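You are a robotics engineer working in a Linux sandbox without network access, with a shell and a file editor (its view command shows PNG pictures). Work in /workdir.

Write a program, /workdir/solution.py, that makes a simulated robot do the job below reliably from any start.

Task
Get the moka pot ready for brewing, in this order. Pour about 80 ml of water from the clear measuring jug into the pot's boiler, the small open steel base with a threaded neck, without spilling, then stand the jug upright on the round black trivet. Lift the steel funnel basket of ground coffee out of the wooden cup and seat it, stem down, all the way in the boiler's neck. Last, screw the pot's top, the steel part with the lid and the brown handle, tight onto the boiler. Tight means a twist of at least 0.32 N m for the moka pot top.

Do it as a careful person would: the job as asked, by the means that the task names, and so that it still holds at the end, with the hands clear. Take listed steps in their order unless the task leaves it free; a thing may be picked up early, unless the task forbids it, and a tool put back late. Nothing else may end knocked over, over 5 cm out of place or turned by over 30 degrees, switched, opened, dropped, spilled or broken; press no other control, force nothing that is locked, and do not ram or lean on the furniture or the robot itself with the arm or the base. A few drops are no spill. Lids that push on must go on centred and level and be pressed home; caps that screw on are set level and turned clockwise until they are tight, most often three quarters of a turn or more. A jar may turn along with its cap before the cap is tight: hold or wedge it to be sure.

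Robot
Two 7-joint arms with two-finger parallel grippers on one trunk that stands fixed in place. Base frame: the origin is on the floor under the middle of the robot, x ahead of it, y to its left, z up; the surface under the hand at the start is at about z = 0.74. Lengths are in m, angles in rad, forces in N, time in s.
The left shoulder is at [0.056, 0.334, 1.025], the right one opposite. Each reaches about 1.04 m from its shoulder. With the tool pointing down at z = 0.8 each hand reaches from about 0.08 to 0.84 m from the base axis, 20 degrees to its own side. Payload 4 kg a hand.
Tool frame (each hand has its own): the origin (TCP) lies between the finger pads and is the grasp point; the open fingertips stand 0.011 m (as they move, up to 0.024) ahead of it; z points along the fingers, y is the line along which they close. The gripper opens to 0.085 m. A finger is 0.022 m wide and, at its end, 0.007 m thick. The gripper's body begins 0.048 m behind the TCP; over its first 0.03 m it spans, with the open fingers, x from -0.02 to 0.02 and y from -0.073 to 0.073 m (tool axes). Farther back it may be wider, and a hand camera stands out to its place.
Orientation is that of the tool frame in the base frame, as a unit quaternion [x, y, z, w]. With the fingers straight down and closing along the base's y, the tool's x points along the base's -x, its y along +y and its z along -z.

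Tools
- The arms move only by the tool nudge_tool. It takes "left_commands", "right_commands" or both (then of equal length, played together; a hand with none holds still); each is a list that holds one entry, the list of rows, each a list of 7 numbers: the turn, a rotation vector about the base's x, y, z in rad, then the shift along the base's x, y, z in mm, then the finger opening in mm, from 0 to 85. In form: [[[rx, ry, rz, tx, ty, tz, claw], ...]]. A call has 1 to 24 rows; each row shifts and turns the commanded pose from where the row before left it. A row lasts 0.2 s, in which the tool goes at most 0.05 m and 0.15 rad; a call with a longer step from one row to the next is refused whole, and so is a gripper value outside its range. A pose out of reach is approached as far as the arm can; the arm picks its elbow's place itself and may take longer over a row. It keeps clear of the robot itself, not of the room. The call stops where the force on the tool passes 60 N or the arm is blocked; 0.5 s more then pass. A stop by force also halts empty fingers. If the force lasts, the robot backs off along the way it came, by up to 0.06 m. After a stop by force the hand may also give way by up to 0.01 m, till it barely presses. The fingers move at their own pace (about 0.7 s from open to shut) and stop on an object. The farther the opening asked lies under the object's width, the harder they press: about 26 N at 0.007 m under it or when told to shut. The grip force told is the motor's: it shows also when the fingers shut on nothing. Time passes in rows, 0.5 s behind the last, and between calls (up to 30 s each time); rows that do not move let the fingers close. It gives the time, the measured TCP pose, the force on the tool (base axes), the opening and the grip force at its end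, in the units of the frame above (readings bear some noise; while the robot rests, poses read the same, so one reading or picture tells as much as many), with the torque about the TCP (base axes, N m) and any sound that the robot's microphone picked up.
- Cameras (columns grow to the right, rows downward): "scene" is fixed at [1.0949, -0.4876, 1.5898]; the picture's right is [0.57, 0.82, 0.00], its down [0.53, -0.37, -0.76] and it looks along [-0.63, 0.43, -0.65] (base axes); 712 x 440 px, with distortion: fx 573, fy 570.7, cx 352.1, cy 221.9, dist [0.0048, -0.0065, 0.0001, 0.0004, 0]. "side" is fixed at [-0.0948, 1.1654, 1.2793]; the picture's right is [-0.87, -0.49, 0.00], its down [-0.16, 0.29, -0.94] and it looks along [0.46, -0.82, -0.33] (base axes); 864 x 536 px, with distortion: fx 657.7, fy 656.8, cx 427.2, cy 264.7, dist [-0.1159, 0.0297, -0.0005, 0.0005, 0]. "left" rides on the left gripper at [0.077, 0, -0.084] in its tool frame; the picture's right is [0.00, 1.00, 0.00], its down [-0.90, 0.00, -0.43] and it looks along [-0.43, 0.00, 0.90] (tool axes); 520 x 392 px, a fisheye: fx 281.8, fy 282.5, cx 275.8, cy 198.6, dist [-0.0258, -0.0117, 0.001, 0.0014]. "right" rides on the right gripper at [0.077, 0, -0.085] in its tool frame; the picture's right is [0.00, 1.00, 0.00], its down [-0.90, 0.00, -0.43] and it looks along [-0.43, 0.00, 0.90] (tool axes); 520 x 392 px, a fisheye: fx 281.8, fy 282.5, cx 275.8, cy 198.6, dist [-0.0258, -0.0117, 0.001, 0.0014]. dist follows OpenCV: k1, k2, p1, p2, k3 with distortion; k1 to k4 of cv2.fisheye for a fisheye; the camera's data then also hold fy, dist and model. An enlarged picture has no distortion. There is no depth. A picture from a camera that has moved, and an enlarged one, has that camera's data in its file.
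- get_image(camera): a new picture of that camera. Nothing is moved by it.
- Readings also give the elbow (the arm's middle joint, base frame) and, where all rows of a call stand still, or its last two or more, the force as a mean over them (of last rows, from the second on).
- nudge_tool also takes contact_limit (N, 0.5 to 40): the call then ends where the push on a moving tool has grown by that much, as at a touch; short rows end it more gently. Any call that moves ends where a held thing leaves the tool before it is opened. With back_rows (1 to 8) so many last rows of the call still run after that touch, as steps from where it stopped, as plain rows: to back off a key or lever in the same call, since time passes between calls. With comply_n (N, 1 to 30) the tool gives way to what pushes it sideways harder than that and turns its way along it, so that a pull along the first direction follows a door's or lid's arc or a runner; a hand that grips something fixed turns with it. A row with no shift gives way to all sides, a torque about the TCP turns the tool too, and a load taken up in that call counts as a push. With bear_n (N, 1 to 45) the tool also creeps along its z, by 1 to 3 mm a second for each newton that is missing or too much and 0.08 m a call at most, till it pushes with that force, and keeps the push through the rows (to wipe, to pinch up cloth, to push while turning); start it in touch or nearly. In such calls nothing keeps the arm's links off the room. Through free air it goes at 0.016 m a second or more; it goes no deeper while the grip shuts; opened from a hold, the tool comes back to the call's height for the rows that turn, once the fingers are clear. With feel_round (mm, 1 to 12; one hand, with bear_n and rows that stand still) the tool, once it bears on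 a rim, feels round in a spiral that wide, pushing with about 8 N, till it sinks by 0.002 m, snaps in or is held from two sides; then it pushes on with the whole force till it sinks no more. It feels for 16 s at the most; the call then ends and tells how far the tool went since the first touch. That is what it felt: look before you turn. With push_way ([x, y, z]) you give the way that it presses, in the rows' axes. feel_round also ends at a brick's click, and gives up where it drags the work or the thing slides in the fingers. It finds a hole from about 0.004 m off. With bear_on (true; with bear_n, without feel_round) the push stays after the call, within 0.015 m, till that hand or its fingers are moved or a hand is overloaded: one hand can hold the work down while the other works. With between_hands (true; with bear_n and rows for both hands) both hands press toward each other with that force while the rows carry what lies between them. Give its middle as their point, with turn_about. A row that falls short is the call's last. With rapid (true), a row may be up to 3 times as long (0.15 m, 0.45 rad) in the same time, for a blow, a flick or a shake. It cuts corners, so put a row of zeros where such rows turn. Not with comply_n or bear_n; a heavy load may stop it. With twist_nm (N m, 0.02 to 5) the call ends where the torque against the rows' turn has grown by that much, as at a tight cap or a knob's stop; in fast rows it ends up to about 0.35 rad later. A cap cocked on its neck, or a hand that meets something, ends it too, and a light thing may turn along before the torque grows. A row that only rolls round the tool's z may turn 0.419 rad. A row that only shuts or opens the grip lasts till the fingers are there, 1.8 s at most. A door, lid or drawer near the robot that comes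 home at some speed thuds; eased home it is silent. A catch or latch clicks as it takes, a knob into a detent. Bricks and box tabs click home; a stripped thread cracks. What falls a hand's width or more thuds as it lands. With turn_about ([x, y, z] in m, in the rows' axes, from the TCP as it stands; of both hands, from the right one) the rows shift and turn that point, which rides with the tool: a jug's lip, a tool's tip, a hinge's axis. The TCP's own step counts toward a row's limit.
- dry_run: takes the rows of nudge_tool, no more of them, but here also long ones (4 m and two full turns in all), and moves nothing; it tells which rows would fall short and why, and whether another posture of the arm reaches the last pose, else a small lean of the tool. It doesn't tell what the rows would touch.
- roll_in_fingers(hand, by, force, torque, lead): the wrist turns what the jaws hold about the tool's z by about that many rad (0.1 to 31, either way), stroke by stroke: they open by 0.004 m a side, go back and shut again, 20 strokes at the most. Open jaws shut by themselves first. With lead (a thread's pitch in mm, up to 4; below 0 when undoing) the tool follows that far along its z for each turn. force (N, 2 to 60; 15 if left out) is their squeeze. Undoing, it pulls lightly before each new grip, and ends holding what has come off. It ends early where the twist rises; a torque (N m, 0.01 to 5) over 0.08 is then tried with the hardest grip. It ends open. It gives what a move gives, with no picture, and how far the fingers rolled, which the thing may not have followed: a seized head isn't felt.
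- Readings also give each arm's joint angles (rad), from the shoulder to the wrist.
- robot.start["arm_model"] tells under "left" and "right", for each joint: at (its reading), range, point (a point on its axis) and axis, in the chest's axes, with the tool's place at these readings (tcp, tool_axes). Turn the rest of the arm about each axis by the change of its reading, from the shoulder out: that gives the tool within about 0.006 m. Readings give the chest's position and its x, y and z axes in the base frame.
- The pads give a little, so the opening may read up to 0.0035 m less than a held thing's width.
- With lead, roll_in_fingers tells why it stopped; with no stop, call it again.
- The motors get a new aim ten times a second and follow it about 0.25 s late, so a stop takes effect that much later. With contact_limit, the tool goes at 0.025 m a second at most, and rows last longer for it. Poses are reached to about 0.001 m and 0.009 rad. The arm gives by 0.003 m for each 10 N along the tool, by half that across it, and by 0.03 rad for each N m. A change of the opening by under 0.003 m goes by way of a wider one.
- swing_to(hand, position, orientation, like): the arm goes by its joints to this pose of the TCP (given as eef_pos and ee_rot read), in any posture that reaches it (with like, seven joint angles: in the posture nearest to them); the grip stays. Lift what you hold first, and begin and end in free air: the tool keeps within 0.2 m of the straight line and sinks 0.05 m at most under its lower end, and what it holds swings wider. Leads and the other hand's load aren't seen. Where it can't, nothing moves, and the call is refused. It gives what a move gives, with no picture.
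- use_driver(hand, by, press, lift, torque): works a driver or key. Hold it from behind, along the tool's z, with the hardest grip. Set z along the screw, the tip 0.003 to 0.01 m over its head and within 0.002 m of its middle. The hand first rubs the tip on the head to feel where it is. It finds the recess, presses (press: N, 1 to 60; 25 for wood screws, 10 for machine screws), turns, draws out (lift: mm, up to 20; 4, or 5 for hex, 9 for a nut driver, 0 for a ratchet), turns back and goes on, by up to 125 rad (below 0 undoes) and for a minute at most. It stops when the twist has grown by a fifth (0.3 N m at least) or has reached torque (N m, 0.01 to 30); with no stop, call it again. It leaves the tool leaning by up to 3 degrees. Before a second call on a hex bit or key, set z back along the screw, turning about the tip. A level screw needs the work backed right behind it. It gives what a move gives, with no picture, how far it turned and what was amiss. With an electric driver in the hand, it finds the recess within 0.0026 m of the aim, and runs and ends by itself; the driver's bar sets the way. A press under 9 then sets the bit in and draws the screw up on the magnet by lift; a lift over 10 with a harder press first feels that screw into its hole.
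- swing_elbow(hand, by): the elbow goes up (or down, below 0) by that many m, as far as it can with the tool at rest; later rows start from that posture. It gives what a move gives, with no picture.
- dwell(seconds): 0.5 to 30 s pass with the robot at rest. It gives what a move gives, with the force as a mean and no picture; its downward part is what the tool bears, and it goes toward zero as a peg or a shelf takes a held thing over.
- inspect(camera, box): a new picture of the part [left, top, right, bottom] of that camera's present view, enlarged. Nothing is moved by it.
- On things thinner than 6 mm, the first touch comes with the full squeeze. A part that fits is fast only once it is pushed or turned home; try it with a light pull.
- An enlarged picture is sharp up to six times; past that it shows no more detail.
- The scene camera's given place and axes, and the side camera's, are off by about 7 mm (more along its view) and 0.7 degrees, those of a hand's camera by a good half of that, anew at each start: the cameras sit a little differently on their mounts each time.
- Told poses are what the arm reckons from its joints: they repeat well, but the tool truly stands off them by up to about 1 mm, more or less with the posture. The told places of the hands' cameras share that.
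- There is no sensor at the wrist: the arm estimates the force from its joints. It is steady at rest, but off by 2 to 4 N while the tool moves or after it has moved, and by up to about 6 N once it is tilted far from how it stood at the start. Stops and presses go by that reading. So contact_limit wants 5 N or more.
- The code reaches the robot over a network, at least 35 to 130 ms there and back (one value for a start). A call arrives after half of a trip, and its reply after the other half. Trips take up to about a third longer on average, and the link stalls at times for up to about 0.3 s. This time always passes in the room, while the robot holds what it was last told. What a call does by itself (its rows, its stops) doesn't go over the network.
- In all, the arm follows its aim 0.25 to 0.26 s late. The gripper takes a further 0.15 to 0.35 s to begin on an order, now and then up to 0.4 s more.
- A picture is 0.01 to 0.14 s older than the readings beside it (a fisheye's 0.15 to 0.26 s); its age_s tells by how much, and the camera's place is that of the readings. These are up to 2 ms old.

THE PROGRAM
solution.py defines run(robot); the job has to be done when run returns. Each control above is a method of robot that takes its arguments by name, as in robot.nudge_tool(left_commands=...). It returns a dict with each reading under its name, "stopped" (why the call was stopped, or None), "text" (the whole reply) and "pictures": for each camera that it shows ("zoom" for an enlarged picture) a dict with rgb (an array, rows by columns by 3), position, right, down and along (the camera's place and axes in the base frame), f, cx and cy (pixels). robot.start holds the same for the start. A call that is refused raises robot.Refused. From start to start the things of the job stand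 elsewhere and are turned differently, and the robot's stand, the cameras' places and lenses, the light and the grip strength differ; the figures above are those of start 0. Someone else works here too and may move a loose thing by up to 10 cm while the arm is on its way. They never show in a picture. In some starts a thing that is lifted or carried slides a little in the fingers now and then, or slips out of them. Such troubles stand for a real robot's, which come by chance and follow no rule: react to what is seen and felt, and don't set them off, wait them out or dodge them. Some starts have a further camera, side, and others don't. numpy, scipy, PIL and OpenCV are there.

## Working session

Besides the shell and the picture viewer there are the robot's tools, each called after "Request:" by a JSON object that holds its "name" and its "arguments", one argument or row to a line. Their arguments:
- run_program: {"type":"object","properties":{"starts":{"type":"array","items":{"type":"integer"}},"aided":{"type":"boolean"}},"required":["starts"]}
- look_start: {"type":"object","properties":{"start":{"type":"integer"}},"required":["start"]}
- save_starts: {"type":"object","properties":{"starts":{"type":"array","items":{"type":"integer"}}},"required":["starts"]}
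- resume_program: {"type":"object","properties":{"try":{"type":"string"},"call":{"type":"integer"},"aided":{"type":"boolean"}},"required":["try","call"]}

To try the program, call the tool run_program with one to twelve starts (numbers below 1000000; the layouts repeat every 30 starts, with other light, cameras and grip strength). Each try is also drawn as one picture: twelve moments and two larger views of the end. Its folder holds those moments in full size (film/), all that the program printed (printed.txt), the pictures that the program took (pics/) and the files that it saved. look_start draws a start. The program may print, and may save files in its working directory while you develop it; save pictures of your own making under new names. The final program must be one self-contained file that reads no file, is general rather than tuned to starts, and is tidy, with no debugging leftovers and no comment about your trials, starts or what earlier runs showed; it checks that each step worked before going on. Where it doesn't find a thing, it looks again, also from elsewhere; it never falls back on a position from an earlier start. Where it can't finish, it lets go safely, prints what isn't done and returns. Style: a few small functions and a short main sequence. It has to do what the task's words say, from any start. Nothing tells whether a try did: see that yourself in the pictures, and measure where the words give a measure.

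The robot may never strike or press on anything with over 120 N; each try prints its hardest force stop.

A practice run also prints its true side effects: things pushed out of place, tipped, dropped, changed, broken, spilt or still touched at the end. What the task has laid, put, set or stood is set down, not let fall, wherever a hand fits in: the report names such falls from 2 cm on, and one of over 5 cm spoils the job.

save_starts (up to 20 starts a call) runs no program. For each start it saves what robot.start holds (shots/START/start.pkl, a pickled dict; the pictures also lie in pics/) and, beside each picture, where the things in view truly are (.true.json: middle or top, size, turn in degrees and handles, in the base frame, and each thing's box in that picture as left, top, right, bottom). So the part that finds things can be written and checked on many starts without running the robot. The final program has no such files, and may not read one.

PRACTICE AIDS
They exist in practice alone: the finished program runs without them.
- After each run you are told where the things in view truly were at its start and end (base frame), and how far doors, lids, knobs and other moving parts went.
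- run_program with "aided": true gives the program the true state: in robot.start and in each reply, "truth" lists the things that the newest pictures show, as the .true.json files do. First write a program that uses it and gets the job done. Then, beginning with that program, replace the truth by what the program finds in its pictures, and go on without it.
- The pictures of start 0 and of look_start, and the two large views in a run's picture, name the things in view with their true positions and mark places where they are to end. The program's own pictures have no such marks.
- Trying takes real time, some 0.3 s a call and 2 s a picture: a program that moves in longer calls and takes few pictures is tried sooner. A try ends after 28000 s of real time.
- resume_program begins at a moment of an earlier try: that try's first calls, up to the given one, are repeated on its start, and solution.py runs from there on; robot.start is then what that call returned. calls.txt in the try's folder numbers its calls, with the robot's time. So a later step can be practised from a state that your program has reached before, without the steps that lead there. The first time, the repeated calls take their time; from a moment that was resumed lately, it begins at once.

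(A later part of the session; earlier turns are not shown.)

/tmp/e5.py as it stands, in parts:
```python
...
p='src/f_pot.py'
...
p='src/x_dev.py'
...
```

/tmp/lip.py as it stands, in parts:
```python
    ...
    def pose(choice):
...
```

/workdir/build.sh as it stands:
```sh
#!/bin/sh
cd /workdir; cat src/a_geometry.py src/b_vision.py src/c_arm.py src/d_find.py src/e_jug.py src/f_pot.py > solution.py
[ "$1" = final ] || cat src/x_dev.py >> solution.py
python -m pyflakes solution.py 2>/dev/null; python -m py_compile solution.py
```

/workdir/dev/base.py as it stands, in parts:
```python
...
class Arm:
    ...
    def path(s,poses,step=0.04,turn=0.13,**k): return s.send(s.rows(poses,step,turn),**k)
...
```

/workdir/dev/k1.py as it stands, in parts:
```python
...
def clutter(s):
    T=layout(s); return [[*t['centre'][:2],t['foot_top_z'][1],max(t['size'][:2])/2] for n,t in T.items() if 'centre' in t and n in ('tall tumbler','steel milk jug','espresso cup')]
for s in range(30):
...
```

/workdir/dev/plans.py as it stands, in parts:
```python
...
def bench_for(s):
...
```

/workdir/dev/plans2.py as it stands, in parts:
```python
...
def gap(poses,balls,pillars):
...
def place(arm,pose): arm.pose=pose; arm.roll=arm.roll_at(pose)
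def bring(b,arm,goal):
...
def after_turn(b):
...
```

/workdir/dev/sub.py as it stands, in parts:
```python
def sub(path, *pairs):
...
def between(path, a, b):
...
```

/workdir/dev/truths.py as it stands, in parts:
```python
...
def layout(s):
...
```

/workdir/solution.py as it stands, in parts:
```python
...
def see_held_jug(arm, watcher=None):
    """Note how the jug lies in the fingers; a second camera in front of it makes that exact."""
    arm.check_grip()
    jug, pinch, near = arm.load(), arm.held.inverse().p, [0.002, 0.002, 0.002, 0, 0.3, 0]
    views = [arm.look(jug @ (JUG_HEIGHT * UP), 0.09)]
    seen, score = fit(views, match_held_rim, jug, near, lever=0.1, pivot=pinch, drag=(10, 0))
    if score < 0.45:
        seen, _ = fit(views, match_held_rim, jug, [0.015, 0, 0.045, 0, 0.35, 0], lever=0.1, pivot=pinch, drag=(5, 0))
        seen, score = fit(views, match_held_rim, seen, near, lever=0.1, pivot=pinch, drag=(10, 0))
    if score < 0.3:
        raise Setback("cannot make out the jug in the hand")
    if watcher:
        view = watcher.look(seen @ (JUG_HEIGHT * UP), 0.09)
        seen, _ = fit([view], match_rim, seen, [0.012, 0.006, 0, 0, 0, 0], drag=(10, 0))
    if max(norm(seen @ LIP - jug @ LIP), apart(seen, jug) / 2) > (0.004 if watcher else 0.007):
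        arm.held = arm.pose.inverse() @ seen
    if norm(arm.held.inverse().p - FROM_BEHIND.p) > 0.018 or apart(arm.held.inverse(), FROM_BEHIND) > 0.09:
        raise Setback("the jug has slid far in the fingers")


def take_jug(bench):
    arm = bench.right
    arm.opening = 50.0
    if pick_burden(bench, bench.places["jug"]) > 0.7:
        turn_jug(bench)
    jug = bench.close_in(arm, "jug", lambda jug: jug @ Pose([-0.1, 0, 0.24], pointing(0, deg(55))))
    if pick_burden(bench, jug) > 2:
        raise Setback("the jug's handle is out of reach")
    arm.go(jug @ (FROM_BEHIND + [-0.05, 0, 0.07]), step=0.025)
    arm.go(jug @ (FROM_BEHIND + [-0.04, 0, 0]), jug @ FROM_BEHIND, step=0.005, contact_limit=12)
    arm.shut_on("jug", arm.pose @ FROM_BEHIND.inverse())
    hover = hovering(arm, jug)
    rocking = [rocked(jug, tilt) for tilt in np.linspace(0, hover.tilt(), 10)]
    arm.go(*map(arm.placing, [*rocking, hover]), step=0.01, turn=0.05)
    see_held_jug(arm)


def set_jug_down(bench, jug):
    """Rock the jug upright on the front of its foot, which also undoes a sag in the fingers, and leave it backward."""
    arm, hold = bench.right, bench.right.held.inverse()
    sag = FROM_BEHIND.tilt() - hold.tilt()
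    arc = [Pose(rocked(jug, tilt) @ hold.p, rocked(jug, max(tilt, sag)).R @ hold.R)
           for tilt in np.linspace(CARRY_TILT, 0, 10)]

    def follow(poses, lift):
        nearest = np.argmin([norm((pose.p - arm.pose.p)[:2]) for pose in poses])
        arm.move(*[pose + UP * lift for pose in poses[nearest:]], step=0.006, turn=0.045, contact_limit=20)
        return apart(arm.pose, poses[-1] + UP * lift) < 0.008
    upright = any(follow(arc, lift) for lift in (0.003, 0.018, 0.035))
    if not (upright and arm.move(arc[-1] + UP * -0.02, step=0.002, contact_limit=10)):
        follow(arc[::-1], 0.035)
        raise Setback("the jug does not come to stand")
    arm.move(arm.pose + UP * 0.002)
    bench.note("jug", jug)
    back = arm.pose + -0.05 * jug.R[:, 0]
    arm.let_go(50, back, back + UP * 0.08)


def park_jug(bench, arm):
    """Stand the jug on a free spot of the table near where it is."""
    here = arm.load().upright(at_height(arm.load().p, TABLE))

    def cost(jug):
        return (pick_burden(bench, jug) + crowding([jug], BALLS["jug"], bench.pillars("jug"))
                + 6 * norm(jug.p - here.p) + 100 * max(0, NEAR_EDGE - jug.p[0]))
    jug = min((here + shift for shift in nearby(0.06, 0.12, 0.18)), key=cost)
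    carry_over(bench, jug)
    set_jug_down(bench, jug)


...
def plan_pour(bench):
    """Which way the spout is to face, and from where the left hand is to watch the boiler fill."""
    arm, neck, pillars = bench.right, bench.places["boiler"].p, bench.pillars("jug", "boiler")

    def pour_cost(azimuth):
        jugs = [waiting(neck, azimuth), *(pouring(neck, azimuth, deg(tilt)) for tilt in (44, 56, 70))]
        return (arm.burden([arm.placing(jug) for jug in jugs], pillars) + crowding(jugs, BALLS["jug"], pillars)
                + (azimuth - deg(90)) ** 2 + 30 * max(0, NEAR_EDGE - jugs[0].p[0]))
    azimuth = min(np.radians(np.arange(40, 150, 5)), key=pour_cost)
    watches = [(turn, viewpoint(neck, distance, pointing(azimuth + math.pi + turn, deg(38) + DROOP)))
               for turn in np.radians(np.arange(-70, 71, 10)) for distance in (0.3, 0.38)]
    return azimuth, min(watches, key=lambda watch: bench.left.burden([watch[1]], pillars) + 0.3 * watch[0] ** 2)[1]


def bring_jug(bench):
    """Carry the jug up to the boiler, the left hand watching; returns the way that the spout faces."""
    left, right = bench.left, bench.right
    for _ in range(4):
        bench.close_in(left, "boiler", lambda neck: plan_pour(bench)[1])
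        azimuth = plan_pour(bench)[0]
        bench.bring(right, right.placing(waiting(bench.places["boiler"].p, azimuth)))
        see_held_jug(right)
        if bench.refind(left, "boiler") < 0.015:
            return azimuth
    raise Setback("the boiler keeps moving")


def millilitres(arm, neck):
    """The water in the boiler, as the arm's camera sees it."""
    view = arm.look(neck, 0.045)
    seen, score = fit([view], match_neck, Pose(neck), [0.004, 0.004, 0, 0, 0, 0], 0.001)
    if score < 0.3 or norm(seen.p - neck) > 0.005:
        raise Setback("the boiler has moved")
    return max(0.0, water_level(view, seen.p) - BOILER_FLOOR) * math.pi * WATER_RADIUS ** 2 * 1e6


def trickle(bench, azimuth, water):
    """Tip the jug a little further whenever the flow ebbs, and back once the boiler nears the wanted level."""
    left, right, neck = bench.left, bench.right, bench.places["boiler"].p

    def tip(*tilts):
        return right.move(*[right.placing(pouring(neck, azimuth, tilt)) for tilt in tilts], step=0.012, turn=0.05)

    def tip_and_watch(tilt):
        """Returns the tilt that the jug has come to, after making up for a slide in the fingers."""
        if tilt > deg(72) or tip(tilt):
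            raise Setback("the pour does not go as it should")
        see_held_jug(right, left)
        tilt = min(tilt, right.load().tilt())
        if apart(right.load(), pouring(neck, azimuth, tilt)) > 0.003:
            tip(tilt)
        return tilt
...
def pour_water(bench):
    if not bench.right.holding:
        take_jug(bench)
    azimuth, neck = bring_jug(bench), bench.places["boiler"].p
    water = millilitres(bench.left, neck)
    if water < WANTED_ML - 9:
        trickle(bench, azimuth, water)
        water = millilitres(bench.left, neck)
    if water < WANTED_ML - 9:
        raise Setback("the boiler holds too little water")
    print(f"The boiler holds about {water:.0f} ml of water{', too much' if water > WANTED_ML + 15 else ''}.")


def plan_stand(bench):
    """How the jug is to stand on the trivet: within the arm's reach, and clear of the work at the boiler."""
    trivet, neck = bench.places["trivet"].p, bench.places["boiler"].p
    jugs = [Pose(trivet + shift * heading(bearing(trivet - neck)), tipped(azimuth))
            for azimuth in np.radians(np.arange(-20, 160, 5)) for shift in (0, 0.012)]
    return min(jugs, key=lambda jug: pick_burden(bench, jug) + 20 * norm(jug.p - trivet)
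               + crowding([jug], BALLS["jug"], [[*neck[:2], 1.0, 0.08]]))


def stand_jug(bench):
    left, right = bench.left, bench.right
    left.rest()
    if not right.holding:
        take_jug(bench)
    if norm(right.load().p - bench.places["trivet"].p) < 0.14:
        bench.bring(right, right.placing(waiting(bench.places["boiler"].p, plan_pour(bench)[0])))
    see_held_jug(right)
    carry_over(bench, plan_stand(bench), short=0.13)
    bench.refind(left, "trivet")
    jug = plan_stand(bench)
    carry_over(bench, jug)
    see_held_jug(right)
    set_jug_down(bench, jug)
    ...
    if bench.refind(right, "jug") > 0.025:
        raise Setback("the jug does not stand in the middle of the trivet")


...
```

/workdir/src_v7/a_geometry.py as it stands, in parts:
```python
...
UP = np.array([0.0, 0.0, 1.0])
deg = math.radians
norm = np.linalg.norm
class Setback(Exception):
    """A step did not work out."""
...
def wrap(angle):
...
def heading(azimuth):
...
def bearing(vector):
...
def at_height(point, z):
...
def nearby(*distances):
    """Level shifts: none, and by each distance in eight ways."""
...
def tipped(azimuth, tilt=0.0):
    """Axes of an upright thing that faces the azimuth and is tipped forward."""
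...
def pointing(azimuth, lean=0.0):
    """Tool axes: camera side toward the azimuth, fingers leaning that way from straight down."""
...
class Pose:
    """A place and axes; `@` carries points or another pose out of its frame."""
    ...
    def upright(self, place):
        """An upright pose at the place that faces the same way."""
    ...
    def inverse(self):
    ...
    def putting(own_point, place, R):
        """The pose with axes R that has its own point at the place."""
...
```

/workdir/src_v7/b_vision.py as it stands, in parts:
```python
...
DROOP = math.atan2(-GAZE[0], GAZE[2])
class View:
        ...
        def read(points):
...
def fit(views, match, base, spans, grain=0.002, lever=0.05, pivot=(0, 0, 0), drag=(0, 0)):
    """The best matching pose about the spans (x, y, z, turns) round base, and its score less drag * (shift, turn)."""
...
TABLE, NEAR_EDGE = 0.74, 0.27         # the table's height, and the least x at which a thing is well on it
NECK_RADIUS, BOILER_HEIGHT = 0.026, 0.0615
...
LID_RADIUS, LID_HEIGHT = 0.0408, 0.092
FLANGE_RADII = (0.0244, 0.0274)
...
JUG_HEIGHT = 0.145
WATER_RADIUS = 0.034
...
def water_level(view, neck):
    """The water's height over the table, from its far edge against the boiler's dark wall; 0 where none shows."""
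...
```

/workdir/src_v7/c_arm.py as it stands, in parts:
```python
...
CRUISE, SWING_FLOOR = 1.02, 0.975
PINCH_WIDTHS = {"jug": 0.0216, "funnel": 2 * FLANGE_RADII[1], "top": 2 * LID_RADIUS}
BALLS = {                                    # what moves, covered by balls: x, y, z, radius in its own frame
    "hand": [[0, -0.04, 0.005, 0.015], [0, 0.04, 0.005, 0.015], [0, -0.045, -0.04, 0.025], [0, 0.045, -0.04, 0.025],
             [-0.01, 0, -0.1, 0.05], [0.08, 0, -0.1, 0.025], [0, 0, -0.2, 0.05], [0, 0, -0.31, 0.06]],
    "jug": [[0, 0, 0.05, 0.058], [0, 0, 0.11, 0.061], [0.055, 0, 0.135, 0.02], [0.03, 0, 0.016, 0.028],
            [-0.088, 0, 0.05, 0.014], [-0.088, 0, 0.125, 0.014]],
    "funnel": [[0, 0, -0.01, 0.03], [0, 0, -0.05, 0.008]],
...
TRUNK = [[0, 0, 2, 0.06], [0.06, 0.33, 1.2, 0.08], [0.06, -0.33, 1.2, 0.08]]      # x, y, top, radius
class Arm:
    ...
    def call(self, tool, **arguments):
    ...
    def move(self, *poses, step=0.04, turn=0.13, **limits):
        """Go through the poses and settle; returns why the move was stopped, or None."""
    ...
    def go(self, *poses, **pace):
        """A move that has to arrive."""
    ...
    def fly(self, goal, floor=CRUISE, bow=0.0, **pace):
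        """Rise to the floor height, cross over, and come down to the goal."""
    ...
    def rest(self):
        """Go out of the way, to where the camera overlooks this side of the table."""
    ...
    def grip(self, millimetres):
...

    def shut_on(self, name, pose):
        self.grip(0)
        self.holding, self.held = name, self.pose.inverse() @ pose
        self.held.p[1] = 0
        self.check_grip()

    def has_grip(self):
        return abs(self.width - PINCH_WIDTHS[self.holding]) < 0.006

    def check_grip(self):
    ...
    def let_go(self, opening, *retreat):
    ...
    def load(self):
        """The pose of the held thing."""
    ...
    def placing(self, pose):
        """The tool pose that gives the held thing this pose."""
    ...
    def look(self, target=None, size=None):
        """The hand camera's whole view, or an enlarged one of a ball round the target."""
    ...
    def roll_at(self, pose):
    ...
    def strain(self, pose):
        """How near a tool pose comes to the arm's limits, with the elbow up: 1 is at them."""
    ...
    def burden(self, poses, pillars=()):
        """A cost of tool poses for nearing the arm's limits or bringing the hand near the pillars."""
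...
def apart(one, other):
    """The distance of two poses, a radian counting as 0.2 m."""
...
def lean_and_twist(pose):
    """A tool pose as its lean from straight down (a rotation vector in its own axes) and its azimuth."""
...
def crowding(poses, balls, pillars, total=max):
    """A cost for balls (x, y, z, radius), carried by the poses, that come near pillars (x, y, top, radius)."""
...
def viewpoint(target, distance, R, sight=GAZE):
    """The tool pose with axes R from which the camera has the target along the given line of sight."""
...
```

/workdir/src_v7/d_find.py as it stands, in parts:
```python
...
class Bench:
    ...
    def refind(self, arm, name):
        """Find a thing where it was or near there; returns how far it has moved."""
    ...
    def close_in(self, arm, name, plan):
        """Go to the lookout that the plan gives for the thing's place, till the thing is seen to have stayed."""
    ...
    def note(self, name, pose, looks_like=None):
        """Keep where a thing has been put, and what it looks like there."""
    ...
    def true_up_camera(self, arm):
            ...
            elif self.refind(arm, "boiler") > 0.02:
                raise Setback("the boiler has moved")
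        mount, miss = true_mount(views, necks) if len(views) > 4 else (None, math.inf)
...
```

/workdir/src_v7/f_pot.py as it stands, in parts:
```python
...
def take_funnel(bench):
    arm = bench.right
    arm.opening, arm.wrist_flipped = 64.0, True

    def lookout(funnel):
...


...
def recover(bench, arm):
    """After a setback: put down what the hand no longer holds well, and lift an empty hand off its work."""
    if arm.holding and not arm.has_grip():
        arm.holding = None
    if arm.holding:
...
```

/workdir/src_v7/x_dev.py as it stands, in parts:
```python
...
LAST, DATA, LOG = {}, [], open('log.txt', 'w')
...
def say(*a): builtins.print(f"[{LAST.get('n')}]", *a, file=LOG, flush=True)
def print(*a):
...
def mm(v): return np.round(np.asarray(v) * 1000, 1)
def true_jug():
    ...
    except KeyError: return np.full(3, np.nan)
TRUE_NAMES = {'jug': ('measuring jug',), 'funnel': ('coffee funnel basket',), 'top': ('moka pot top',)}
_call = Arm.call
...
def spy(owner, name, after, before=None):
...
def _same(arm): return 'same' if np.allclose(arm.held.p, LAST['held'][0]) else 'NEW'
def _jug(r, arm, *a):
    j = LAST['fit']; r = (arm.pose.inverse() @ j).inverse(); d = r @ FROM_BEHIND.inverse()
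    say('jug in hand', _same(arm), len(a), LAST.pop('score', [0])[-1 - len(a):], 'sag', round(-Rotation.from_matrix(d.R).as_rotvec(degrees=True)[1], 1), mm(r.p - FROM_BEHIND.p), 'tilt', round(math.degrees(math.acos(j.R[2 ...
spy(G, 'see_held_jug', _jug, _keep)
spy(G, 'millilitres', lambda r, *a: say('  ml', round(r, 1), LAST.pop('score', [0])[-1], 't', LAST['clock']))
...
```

View /tmp/m.png

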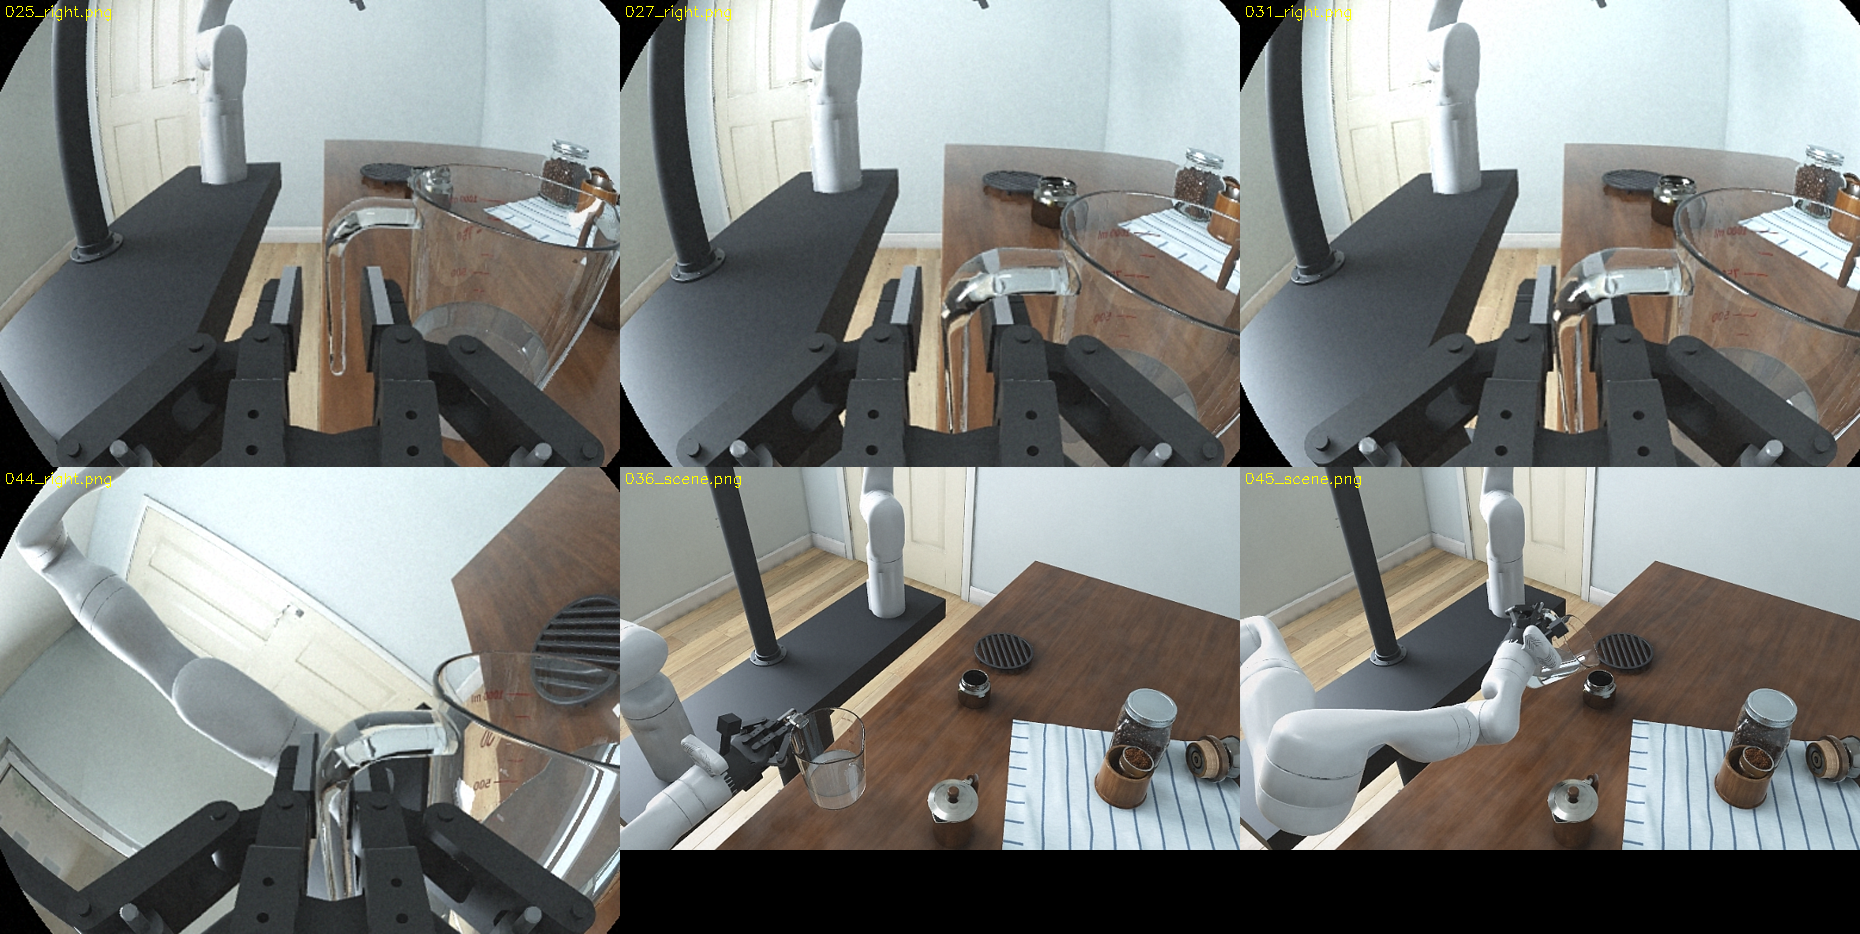

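```bash
cd /workdir && cat > src/e_jug.py <<'EOF'


# ---------------------------------------------------------------- the jug

LIP, TOE = np.array([0.0725, 0, JUG_HEIGHT]), np.array([0.0525, 0, 0])
# The tool in the jug's frame: level, with a finger through the handle, so that the jug hangs on it if it slides;
# on the way there; and pinching the handle from above, to slide the jug round.
HOOKED = Pose([-0.096, -0.004, 0.106], pointing(deg(90), deg(90)))
UNHOOKED, OVER_JUG = HOOKED + [-0.002, -0.05, 0], Pose([-0.04, -0.12, 0.24], pointing(deg(90), deg(60)))
FROM_ABOVE = [Pose([-0.089, 0, 0.125], pointing(0, deg(-15))), Pose([-0.089, 0, 0.125], pointing(math.pi, deg(15)))]
CARRY_TILT = deg(25)    # tipped so, the jug pries at the fingers less, yet is far from running over
WANTED_ML, ML_PER_RADIAN, BOILER_FLOOR = 80.0, 1100.0, 0.0045


def rocking(jug):
    """The upright jug, tipped more and more over the front of its foot."""
    return [Pose.putting(TOE, jug @ TOE, jug.R @ tipped(0, tilt)) for tilt in np.linspace(0, CARRY_TILT, 6)]


def hovering(jug):
    """The jug as it is carried, over where it stands."""
    return rocking(jug)[-1] + 0.07 * UP


def pick_burden(bench, jug):
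    """The cost of taking the jug, or of leaving it, where it stands so."""
    hover, pillars = hovering(jug), bench.pillars("jug", "trivet")
    return (bench.right.burden([jug @ UNHOOKED, jug @ HOOKED, hover @ HOOKED], pillars)
            + crowding([jug, hover], BALLS["jug"], pillars))


def plan_turn(bench, jug):
    """The tool poses that slide the jug round by its handle till a finger can be put through that."""
    arm, pillars, facing, plans = bench.right, bench.pillars("jug"), bearing(jug.R[:, 0]), []
    goals = [(azimuth, shift) for azimuth in np.radians(np.arange(-60, 50, 10)) for shift in nearby(0.05)]
    costs = [pick_burden(bench, Pose(jug.p + shift, tipped(azimuth))) + 6 * norm(shift) for azimuth, shift in goals]
    for index in np.argsort(costs)[:12]:
        azimuth, shift = goals[index]
        short = wrap(azimuth - facing)
        for angle in (short, short - math.copysign(math.tau, short)):
            jugs = [Pose(jug.p + shift * min(1, 2 * u), tipped(facing + angle * u)) for u in np.linspace(0, 1, 17)]
            for hold in FROM_ABOVE:
                hand = [pose @ hold for pose in jugs]
                jump = np.abs(np.diff([arm.roll_at(pose) for pose in hand])).max()
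                plans.append((costs[index] + arm.burden(hand, pillars) + 0.1 * abs(angle) + 100 * (jump > 1)
                              + crowding(jugs[2:], BALLS["jug"], pillars), hand))
    return min(plans, key=lambda plan: plan[0])[1]


def turn_jug(bench):
    arm = bench.right
    arm.opening = 50.0

    def lookout(jug):
        twist = lean_and_twist(plan_turn(bench, jug)[0])[1]
        return min((viewpoint(jug @ (JUG_HEIGHT * UP), 0.27, pointing(twist, deg(lean))) for lean in (5, 15, 25)),
                   key=arm.strain)
    jug = bench.close_in(arm, "jug", lookout)
    hand = plan_turn(bench, jug)
    arm.fly(hand[0] + UP * 0.06, floor=0.97)
    arm.go(hand[0], step=0.005, contact_limit=12)
    arm.shut_on("handle", jug)
    arm.move(*hand, step=0.012, turn=0.1)
    bench.places["jug"] = arm.load().upright(at_height(arm.load().p, jug.p[2]))
    arm.let_go(50, arm.pose + UP * 0.07)


def see_held_jug(arm, watcher=None):
    """Note how the jug lies in the fingers; a second camera in front of it makes that exact."""
    arm.check_grip()
    jug, pinch = arm.load(), arm.held.inverse().p
    views = [arm.look(), *([watcher.look(jug @ (JUG_HEIGHT * UP), 0.09)] if watcher else [])]
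    seen, score = fit(views, match_rim, jug, [0, 0.004, 0.008, 0, 0.1, 0.04], lever=0.1, pivot=pinch, drag=(10, 0.3))
    if score < 0.1:
        raise Setback("cannot make out the jug in the hand")
    if watcher and norm(seen @ LIP - jug @ LIP) > 0.004:
        arm.held = arm.pose.inverse() @ seen
    if norm(arm.held.inverse().p - HOOKED.p) > 0.018 or apart(arm.held.inverse(), HOOKED) > 0.05:
        raise Setback("the jug has slid far in the fingers")


def unhook(arm):
    back = arm.pose @ HOOKED.inverse() @ UNHOOKED
    arm.let_go(24, back, back + UP * 0.08)


def take_jug(bench):
    arm = bench.right
    arm.wrist_flipped = True
    if pick_burden(bench, bench.places["jug"]) > 0.7:
        turn_jug(bench)
    arm.opening = 24.0
    jug = bench.close_in(arm, "jug", lambda jug: jug @ OVER_JUG)
    if pick_burden(bench, jug) > 2:
        raise Setback("the jug's handle is out of reach")
    arm.go(jug @ (UNHOOKED + [0, -0.02, 0.06]), jug @ UNHOOKED, step=0.02)
    try:
        arm.go(jug @ (HOOKED + [-0.002, 0, 0]), step=0.005, contact_limit=12)
        arm.shut_on("jug", arm.pose @ HOOKED.inverse(), HOOKED.p)
    except Setback:
        unhook(arm)
        raise
    arm.go(*map(arm.placing, [*rocking(arm.load()), hovering(jug)]), step=0.01, turn=0.05)
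    see_held_jug(arm)


def set_jug_down(bench, jug):
    """Rock the jug upright on the front of its foot, feel that it stands, and draw the finger out of its handle."""
    arm = bench.right
    bench.bring(arm, arm.placing(hovering(jug)))
    see_held_jug(arm)
    caught = arm.move(*[arm.placing(pose + UP * 0.005) for pose in rocking(jug)[::-1]],
                      step=0.006, turn=0.045, contact_limit=20)
    if caught or not arm.move(arm.placing(jug + UP * -0.02), step=0.002, contact_limit=10):
        arm.move(arm.pose + UP * 0.03, arm.placing(hovering(jug)), step=0.01, turn=0.05)
        raise Setback("the jug does not come to stand")
    arm.move(arm.pose + UP * 0.002)
    bench.note("jug", jug)
    unhook(arm)


def park_jug(bench, arm):
    """Stand the jug on a free spot of the table near where it is."""
    here = arm.load().upright(at_height(arm.load().p, TABLE))

    def cost(jug):
        return (pick_burden(bench, jug) + crowding([jug], BALLS["jug"], bench.pillars("jug"))
                + 6 * norm(jug.p - here.p) + 100 * max(0, NEAR_EDGE - jug.p[0]))
    set_jug_down(bench, min((here @ Pose(shift, tipped(deg(turn))) for shift in nearby(0.06, 0.12, 0.18, 0.24)
                             for turn in (0, -20, -40)), key=cost))


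def pouring(neck, azimuth, tilt):
    """The jug clear of the table, its lip low over the boiler's mouth."""
    R = tipped(azimuth, tilt)
    height = max(neck[2] + 0.014, TABLE + 0.022 + (R @ (LIP - TOE))[2])
    return Pose.putting(LIP, at_height(neck - 0.007 * heading(azimuth), height), R)


def waiting(neck, azimuth):
    """The jug higher than the boiler and a little short of it, before the pour and after it."""
    return pouring(neck, azimuth, CARRY_TILT) + (0.048 * UP - 0.02 * heading(azimuth))


def plan_pour(bench):
    """Which way the spout is to face, and from where the left hand is to watch the boiler fill."""
    arm, neck, pillars = bench.right, bench.places["boiler"].p, bench.pillars("jug", "boiler")

    def pour_cost(azimuth):
        jugs = [waiting(neck, azimuth), *(pouring(neck, azimuth, deg(tilt)) for tilt in (49, 70))]
        return (arm.burden([jug @ HOOKED for jug in jugs], pillars)
                + crowding(jugs, BALLS["jug"], [*pillars, *TRUNK]) + 0.5 * (azimuth - deg(50)) ** 2)
    azimuth = min(np.radians(np.arange(-30, 90, 5)), key=pour_cost)
    watches = [(turn, viewpoint(neck, distance, pointing(azimuth + math.pi + turn, deg(38) + DROOP)))
               for turn in np.radians(np.arange(-70, 81, 10)) for distance in (0.3, 0.38)]
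    return azimuth, min(watches, key=lambda watch: bench.left.burden([watch[1]], pillars) + 0.3 * watch[0] ** 2)[1]


def bring_jug(bench):
    """Carry the jug up to the boiler, the left hand watching; returns the way that the spout faces."""
    left, right = bench.left, bench.right
    for _ in range(4):
        bench.close_in(left, "boiler", lambda neck: plan_pour(bench)[1])
        azimuth = plan_pour(bench)[0]
        bench.bring(right, right.placing(waiting(bench.places["boiler"].p, azimuth)))
        see_held_jug(right)
        if bench.refind(left, "boiler") < 0.015:
            return azimuth
    raise Setback("the boiler keeps moving")


def millilitres(arm, neck):
    """The water in the boiler, as the arm's camera sees it."""
    view = arm.look(neck, 0.045)
    seen, score = fit([view], match_neck, Pose(neck), [0.004, 0.004, 0, 0, 0, 0], 0.001)
    if score < 0.3 or norm(seen.p - neck) > 0.005:
        raise Setback("the boiler has moved")
    return max(0.0, water_level(view, seen.p) - BOILER_FLOOR) * math.pi * WATER_RADIUS ** 2 * 1e6


def trickle(bench, azimuth, water):
    """Tip the jug a little further whenever the flow ebbs, and back once the boiler nears the wanted level."""
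    left, right, neck = bench.left, bench.right, bench.places["boiler"].p

    def tip(*tilts):
        return right.move(*[right.placing(pouring(neck, azimuth, tilt)) for tilt in tilts], step=0.012, turn=0.05)

    def tip_and_watch(tilt):
        """Returns the tilt that the jug has come to, after making up for a slide in the fingers."""
        if tilt > deg(72) or tip(tilt):
            raise Setback("the pour does not go as it should")
        see_held_jug(right, left)
        tilt = min(tilt, right.load().tilt())
        if apart(right.load(), pouring(neck, azimuth, tilt)) > 0.003:
            tip(tilt)
        return tilt
    tilt, rise = deg(49), 0.0
    try:
        tilt = tip_and_watch(tilt)
        while water + 0.5 * np.clip(rise, 0, 12) < WANTED_ML - 2:
            if rise < 3:
                further = np.clip(0.8 * (WANTED_ML - water) / ML_PER_RADIAN, deg(0.5), deg(1.5))
                tilt = tip_and_watch(max(tilt + further, min(tilt + deg(4), bench.poured_to)))
            else:
                right.call("dwell", seconds=0.5)
            before, water = water, millilitres(left, neck)
            rise = water - before
    finally:
        bench.poured_to = max(bench.poured_to, tilt - deg(2))
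        tip(max(tilt - deg(6), deg(49)), deg(49))
        right.move(right.placing(waiting(neck, azimuth)), step=0.015, turn=0.07)


def pour_water(bench):
    if not bench.right.holding:
        take_jug(bench)
    azimuth, neck = bring_jug(bench), bench.places["boiler"].p
    water = millilitres(bench.left, neck)
    if water < WANTED_ML - 9:
        trickle(bench, azimuth, water)
        water = millilitres(bench.left, neck)
    if water < WANTED_ML - 9:
        raise Setback("the boiler holds too little water")
    print(f"The boiler holds about {water:.0f} ml of water{', too much' if water > WANTED_ML + 15 else ''}.")


def plan_stand(bench):
    """How the jug is to stand on the trivet: within the arm's reach, and clear of the work at the boiler."""
    trivet, neck = bench.places["trivet"].p, bench.places["boiler"].p
    jugs = [Pose(trivet + shift * heading(bearing(trivet - neck)), tipped(azimuth))
            for azimuth in np.radians(np.arange(-80, 80, 5)) for shift in (0, 0.012)]
    return min(jugs, key=lambda jug: pick_burden(bench, jug) + 20 * norm(jug.p - trivet)
               + crowding([jug], BALLS["jug"], [[*neck[:2], 1.0, 0.08]]))


def stand_jug(bench):
    left, right = bench.left, bench.right
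    left.rest()
    if not right.holding:
        take_jug(bench)
    if norm(right.load().p - bench.places["trivet"].p) < 0.14:
        bench.bring(right, right.placing(waiting(bench.places["boiler"].p, plan_pour(bench)[0])))
    bench.bring(right, right.placing(hovering(plan_stand(bench))), short=0.13)
    bench.refind(left, "trivet")
    jug = plan_stand(bench)
    set_jug_down(bench, jug)
    right.go(jug @ OVER_JUG)
    if bench.refind(right, "jug") > 0.025:
        raise Setback("the jug does not stand in the middle of the trivet")
EOF
python - <<'EOF'
import sys; sys.path.insert(0,'dev')
from sub import *
sub('src/c_arm.py',
 ('PINCH_WIDTHS = {"jug": 0.0216, "funnel": 2 * FLANGE_RADII[1], "top": 2 * LID_RADIUS}',
  'PINCH_WIDTHS = {"handle": (0.016, 0.028), "jug": (0.003, 0.025), "funnel": (0.049, 0.061), "top": (0.076, 0.088)}'),
 ('''    def shut_on(self, name, pose):
        self.grip(0)
        self.holding, self.held = name, self.pose.inverse() @ pose
        self.held.p[1] = 0
''','''    def shut_on(self, name, pose, middle=(0, 0, 0)):
        """Pinch the thing at the pose, which draws the middle of its pinched part between the fingers."""
        self.grip(0)
        self.holding, self.held = name, self.pose.inverse() @ pose
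        self.held.p[1] -= (self.held @ middle)[1]
'''),
 ('        return abs(self.width - PINCH_WIDTHS[self.holding]) < 0.006','        least, most = PINCH_WIDTHS[self.holding]\n        return least < self.width < most'))
sub('src/f_pot.py',
 ('    if arm.holding and not arm.has_grip():\n        arm.holding = None','    if arm.holding == "handle" or arm.holding and not arm.has_grip():\n        arm.holding = None'),
 ('    arm.opening, arm.wrist_flipped = 64.0, True\n','    arm.opening = 64.0\n'))
sub('src/x_dev.py',
 (between('src/x_dev.py','def _jug(r, arm','spy(G, \'see_held_jug\''),
 '''def _jug(r, arm, *a):
    j = LAST['fit']; d = (arm.pose @ HOOKED.inverse()).inverse() @ j
    say('jug in hand', _same(arm), len(a), LAST.pop('score', [0])[-1], 'w', arm.width, 'turn', Rotation.from_matrix(d.R).as_rotvec(degrees=True).round(1), mm(d @ HOOKED.p - HOOKED.p), 'tilt', round(math.degrees(math.acos(j.R[2, 2])), 1), *(('true', LAST['measuring jug']['tilt'], 'lip err', mm(j @ LIP - true_jug() @ LIP), 'used', mm(arm.load() @ LIP - true_jug() @ LIP)) if 'measuring jug' in LAST else ()))
'''),
 ("TRUE_NAMES = {'jug': ('measuring jug',),","TRUE_NAMES = {'jug': ('measuring jug',), 'handle': ('measuring jug',),"))
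EOF
./build.sh; cat dev/plans2.py; cat dev/truths.py
```

```text
from plans import *
def gap(poses,balls,pillars):
    balls,pillars=np.array(balls),np.array(pillars)
    o=np.array([p@balls[:,:3] for p in poses])[:,:,None]-pillars[:,:3]
    b=np.maximum(norm(o[...,:2],axis=-1)-pillars[:,3],0)
    return (np.hypot(b,np.maximum(o[...,2],0))-balls[:,3:]).min()*1000
def place(arm,pose): arm.pose=pose; arm.roll=arm.roll_at(pose)
def bring(b,arm,goal):
    out=[]
    def fly(goal,floor,bow,**k):
        way=[arm.pose,*arm.route(goal,floor,bow),goal]; P=b.pillars(arm.holding)
        L=norm(np.diff([p.p for p in way],axis=0),axis=1).sum()
        out.append(f'lift {floor-min(arm.pose.p[2],goal.p[2]):.2f} bow {bow:5.2f} L {L:.2f} gap {gap([p@arm.held for p in way],BALLS[arm.holding],P):3.0f}/{gap(way,BALLS["hand"],P):3.0f} s {max(map(arm.strain,way)):.2f}')
    arm.fly=fly; b.bring(arm,goal); place(arm,goal); return out[0]
def after_turn(b):
    jug=b.places['jug']
    if pick_burden(b,jug)>0.7:
        hand=plan_turn(b,jug); jug=b.places['jug']=hand[-1]@(jug.inverse()@hand[0]).inverse()
    return jug
if __name__=='__main__':
  what=sys.argv[1]
  for s in range(30):
    b=bench_for(s); t=time.time(); R=b.right; b.places['boiler'].p[2]=TABLE+BOILER_HEIGHT; neck=b.places['boiler'].p; line=f'{s:2d} '
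    jug0=jug=after_turn(b); R.holding,R.held='jug',FROM_BEHIND.inverse(); place(R,hovering(R,jug)@FROM_BEHIND)
    az=plan_pour(b)[0]; l1=bring(b,R,R.placing(waiting(neck,az)))
    if 'trivet' not in b.places: print(s,'no trivet'); continue
    st=plan_stand(b); l2=bring(b,R,R.placing(hovering(R,st)))+f' tilt {math.degrees(hovering(R,st).tilt()):.0f}'; b.places['jug']=st; R.holding=None
    if what=='jug': line+=f'az {math.degrees(bearing(jug.R[:,0])):3.0f} {pick_burden(b,jug0):.1f} pour {math.degrees(az):3.0f} {l1} | stand {math.degrees(bearing(st.R[:,0])):3.0f} {l2}'
    else:
        R.wrist_flipped=True; f=Pose(b.places['funnel'].p,tipped(deg(27),deg(12))); g=funnel_grasp(b,f); R.holding,R.held='funnel',g.inverse()@f
        place(R,levelled(R,f.p+UP*0.07,bearing(g.R[:,2]))); faz,lo=plan_funnel(b,b.places['boiler'])
        line+=f'az {math.degrees(bearing(g.R[:,2])):3.0f}/{180-math.degrees(g.tilt()):2.0f}->{math.degrees(faz):3.0f} '+bring(b,R,lo); R.holding=None; del b.places['funnel']
        arm,other=R,b.left
        if arm.strain(over_lid(arm,neck+UP*LID_HEIGHT))>0.88: arm,other=other,arm
        def take(a):
            top=b.places['top']; gs=[top@Pose(R=tipped(z+deg(k)))@PINCH for z in (0,math.pi) for k in (0,-20,20)]
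            g=min(gs,key=lambda p:abs(a.roll_at(p)-1.8)+1.5*abs(p.R[:,0]@top.R[:,1])); a.holding,a.held='top',g.inverse()@top; place(a,g+UP*0.022)
        line+=f' | {arm.side[0]} '
        if arm.strain(over_lid(arm,b.places['top'].p))>0.88:
            take(other); other.move=other.let_go=lambda *a,**k:None; res=[]
            real=b.bring; other.fly=lambda goal,*a,**k:(res.append(a),place(other,goal)); park_top(b,other,arm); line+=f'pass {b.places["top"].p[:2].round(2)} {np.round(res[0],2)} '
        take(arm); lo=top_lookout(b,arm,b.places['boiler']); r0=arm.roll; line+=bring(b,arm,lo)+f' roll {r0:.1f}>{arm.roll:.1f}'
    print(line,f'{time.time()-t:.0f}s')
import json,glob,numpy as np
def layout(s):
    T={}
    for k in (s%30,s%30+30):
        for f in glob.glob(f'/workdir/shots/{k}/pics/*.true.json'):
            for t in json.load(open(f))['things']:
                if 'centre' in t or t['name']=='moka boiler neck': T[t['name']]=t
    return T
```

```bash
cd /workdir && cat > dev/k2.py <<'EOF'
from plans2 import *
import glob,re
def clutter(s):
    T=layout(s); return [[*t['centre'][:2],t['foot_top_z'][1],max(t['size'][:2])/2] for n,t in T.items() if 'centre' in t and n in ('tall tumbler','steel milk jug','espresso cup')]+[[9,9,0,0]]
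def trivet_of(s):
    for f in glob.glob('runs/*/log.txt'):
        if int(re.search(r'start(\d+)',f).group(1))%30==s:
            m=re.search(r'confirm . trivet True.*\[\s*([-\d.]+)\s+([-\d.]+)\s*\]\n',open(f).read())
            if m: return Pose([float(m.group(1)),float(m.group(2)),0.754])
D=math.degrees
for s in range(30):
    b=bench_for(s); t=time.time(); R=b.right; R.wrist_flipped=True; b.places['boiler'].p[2]=TABLE+BOILER_HEIGHT; neck=b.places['boiler'].p
    if 'trivet' not in b.places: b.places['trivet']=trivet_of(s)
    j0=b.places['jug']; jug=after_turn(b); c0=pick_burden(b,jug); look=R.strain(jug@OVER_JUG)
    g0=gap([jug@UNHOOKED,jug@HOOKED],BALLS['hand'],b.pillars('jug','trivet')+clutter(s)+TRUNK)
    R.holding,R.held='jug',HOOKED.inverse(); place(R,hovering(jug)@HOOKED)
    az,w=plan_pour(b); l1=bring(b,R,R.placing(waiting(neck,az)))
    js=[waiting(neck,az),*(pouring(neck,az,deg(t)) for t in (49,66))]
    sp=max(R.strain(j@HOOKED) for j in js); gp=gap([j@HOOKED for j in js],BALLS['hand'],b.pillars('jug')+clutter(s)+TRUNK); gj=gap(js,BALLS['jug'],b.pillars('jug','boiler')+TRUNK)
    st=plan_stand(b); l2=bring(b,R,R.placing(hovering(st)))
    gs=gap([st@UNHOOKED,st@HOOKED],BALLS['hand'],b.pillars('jug','trivet')+TRUNK); gb=gap([st],BALLS['jug'],[[*neck[:2],1,0]])
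    turn=wrap(bearing(w.R[:,2])-az-math.pi)
    print(f'{s:2d} {D(bearing(j0.R[:,0])):4.0f}>{D(bearing(jug.R[:,0])):3.0f} c{c0:.1f} lk{look:.2f} g{g0:3.0f}|pour {D(az):3.0f} s{sp:.2f} g{gp:3.0f}/{gj:3.0f} w{D(turn):3.0f} {b.left.strain(w):.2f} {l1[5:]}|stand {D(bearing(st.R[:,0])):3.0f} c{pick_burden(b,st):.1f} g{gs:3.0f} b{gb:3.0f} lk{R.strain(st@OVER_JUG):.2f} {l2[5:]}'.replace('bow ','').replace('gap ',''))
EOF
python dev/k2.py
```

```text
 0   14>-30 c0.2 lk0.74 g156|pour  30 s0.78 g 63/148 w 50 0.85 0.00  0.00 L 0.50  58/118 s 0.79|stand -15 c0.1 g 32 b146 lk0.56 0.00  0.12 L 0.37  27/118 s 0.78
 1   80>-30 c0.2 lk0.80 g 65|pour  45 s0.95 g 38/ 50 w 10 0.76 0.00  0.00 L 0.15  47/161 s 0.95|stand  25 c0.1 g 70 b505 lk0.62 0.03  0.00 L 0.73  37/ 99 s 0.95
 2    8>  8 c0.3 lk0.77 g151|pour  50 s1.02 g 22/ 22 w 30 0.81 0.00  0.00 L 0.13  41/ 50 s 1.00|stand  35 c0.3 g 46 b 92 lk0.75 0.00  0.00 L 0.13  50/ 50 s 1.00
 3   91>-10 c0.3 lk0.83 g 33|pour  30 s0.79 g 48/143 w 50 0.85 0.00 -0.12 L 0.34  44/118 s 0.77|stand  30 c0.4 g 22 b172 lk0.63 0.00  0.00 L 0.29  38/ 80 s 0.77
 4  -10> -0 c0.2 lk0.80 g 58|pour  40 s0.80 g 62/ 93 w 10 0.87 0.00 -0.12 L 0.21  45/138 s 0.76|stand  40 c0.2 g 43 b266 lk0.67 0.00  0.12 L 0.46  42/104 s 0.78
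 5   -3>-60 c0.2 lk0.80 g 83|pour  25 s0.80 g 69/125 w 40 0.81 0.00 -0.12 L 0.46  45/138 s 0.78|stand  10 c0.1 g 49 b409 lk0.54 0.00  0.00 L 0.55  42/ 91 s 0.77
 6  156>-50 c0.3 lk0.78 g 81|pour  25 s0.79 g 55/104 w 30 0.79 0.00  0.00 L 0.30  58/167 s 0.81|stand  -5 c1.0 g 22 b200 lk0.67 0.03 -0.12 L 0.44  30/122 s 0.80
 7  112>-20 c0.2 lk0.82 g 38|pour  40 s0.81 g 46/ 92 w 20 0.82 0.00  0.00 L 0.21  57/167 s 0.81|stand  -5 c0.1 g 58 b457 lk0.53 0.00  0.12 L 0.71  28/116 s 0.86
 8  -39> -0 c0.2 lk0.81 g 70|pour  40 s0.81 g 42/ 88 w 20 0.82 0.00  0.00 L 0.19  49/157 s 0.81|stand -15 c0.7 g 47 b264 lk0.71 0.03 -0.12 L 0.54  30/125 s 0.81
 9  -33>  0 c0.2 lk0.80 g 64|pour  35 s0.81 g 92/140 w 30 0.82 0.00  0.00 L 0.15  52/164 s 0.76|stand -10 c1.1 g 28 b166 lk0.74 0.03 -0.12 L 0.43  30/129 s 0.79
10 -133>-30 c0.3 lk0.84 g 38|pour  65 s0.93 g 24/ 41 w-10 0.82 0.00 -0.12 L 0.18  58/127 s 0.93|stand   5 c0.1 g 88 b457 lk0.57 0.03  0.00 L 0.73  30/ 70 s 0.93
11  -30> -0 c0.2 lk0.76 g100|pour  40 s0.80 g 72/ 85 w 10 0.88 0.00  0.00 L 0.21  56/147 s 0.76|stand  20 c0.1 g 44 b321 lk0.64 0.00  0.12 L 0.55  30/116 s 0.77
12    5>-40 c0.2 lk0.72 g131|pour  30 s0.79 g 91/109 w 30 0.86 0.00 -0.12 L 0.45  48/161 s 0.79|stand -20 c0.1 g 36 b227 lk0.61 0.00  0.12 L 0.46  32/123 s 0.84
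13  126>-50 c0.2 lk0.71 g129|pour  30 s0.80 g102/127 w 30 0.83 0.00  0.00 L 0.42  58/167 s 0.78|stand -40 c0.4 g 31 b120 lk0.71 0.03 -0.25 L 0.44  30/133 s 0.79
14  115>-10 c0.2 lk0.82 g 49|pour  30 s0.79 g 97/135 w 30 0.85 0.00 -0.12 L 0.30  55/167 s 0.77|stand   5 c0.1 g 50 b351 lk0.63 0.00  0.00 L 0.51  34/119 s 0.77
15 -155>-50 c0.2 lk0.75 g114|pour  25 s0.81 g 60/110 w 30 0.80 0.00  0.00 L 0.34  58/167 s 0.81|stand -30 c0.8 g 31 b247 lk0.82 0.03 -0.25 L 0.55  30/133 s 0.83
16   -2> -2 c0.7 lk0.84 g172|pour  15 s0.79 g 84/128 w 60 0.81 0.00  0.00 L 0.35  56/147 s 0.89|stand -15 c0.1 g 68 b303 lk0.50 0.00  0.00 L 0.46  32/119 s 0.78
17  173>-10 c0.2 lk0.81 g 59|pour  15 s0.81 g 91/117 w 50 0.78 0.00  0.00 L 0.14  49/166 s 0.81|stand   5 c0.1 g128 b520 lk0.57 0.00  0.00 L 0.65  45/116 s 0.85
18 -103>-40 c0.2 lk0.82 g 39|pour  60 s0.96 g 35/ 45 w  0 0.79 0.00  0.00 L 0.14  58/167 s 0.96|stand  30 c0.2 g 35 b293 lk0.67 0.03  0.00 L 0.55  30/ 83 s 0.96
19  -51>-51 c0.2 lk0.78 g 98|pour  25 s0.81 g100/149 w 30 0.81 0.00  0.00 L 0.35  58/167 s 0.78|stand   5 c0.3 g 42 b273 lk0.48 0.00  0.00 L 0.42  36/122 s 0.78
20  170>-10 c0.2 lk0.81 g 76|pour  25 s0.80 g102/146 w 40 0.82 0.00  0.00 L 0.21  57/167 s 0.78|stand  10 c0.1 g 47 b404 lk0.53 0.00  0.00 L 0.54  42/117 s 0.77
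21 -172>-30 c0.3 lk0.80 g 50|pour  30 s0.80 g 59/106 w 20 0.81 0.00  0.00 L 0.22  57/167 s 0.81|stand  25 c0.1 g 46 b336 lk0.65 0.00  0.12 L 0.53  45/119 s 0.83
22 -136>-30 c0.3 lk0.83 g 53|pour  35 s0.78 g 74/115 w 30 0.89 0.00 -0.12 L 0.50  58/148 s 0.82|stand -25 c0.2 g 45 b218 lk0.72 0.00  0.12 L 0.46  23/123 s 0.77
23  100>-40 c0.2 lk0.75 g140|pour  30 s0.80 g102/148 w 30 0.83 0.00  0.00 L 0.40  58/167 s 0.78|stand -30 c0.1 g 86 b245 lk0.65 0.03  0.00 L 0.50  30/135 s 0.78
24  -20>  0 c0.2 lk0.81 g 68|pour  25 s0.78 g 51/117 w 50 0.84 0.00  0.00 L 0.29  58/123 s 0.77|stand   5 c0.1 g 32 b118 lk0.52 0.00  0.12 L 0.29  43/123 s 0.77
25  158>-50 c0.3 lk0.79 g 66|pour  15 s0.80 g 91/115 w 50 0.78 0.00 -0.12 L 0.29  50/167 s 0.81|stand   0 c0.3 g 27 b203 lk0.55 0.00  0.00 L 0.35  31/120 s 0.82
26   -3> -3 c0.7 lk0.86 g108|pour  40 s0.79 g 53/ 66 w 20 0.88 0.00  0.00 L 0.40  58/163 s 0.89|stand  20 c0.1 g 44 b329 lk0.63 0.00  0.12 L 0.55  31/117 s 0.79
27 -137>-30 c0.2 lk0.78 g 90|pour  25 s0.81 g 47/ 93 w 30 0.78 0.00  0.00 L 0.24  53/167 s 0.81|stand -10 c0.9 g 26 b246 lk0.69 0.03 -0.12 L 0.49  30/121 s 0.81
28   39>-40 c0.2 lk0.78 g105|pour  30 s0.79 g 46/172 w 40 0.85 0.00 -0.12 L 0.54  34/110 s 0.78|stand   0 c0.1 g 40 b198 lk0.54 0.00  0.12 L 0.39  45/110 s 0.78
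29 -158>-20 c0.2 lk0.72 g124|pour  30 s0.77 g102/132 w 30 0.89 0.00 -0.12 L 0.40  48/150 s 0.77|stand -30 c0.2 g 39 b282 lk0.69 0.00  0.12 L 0.53  25/121 s 0.77
```

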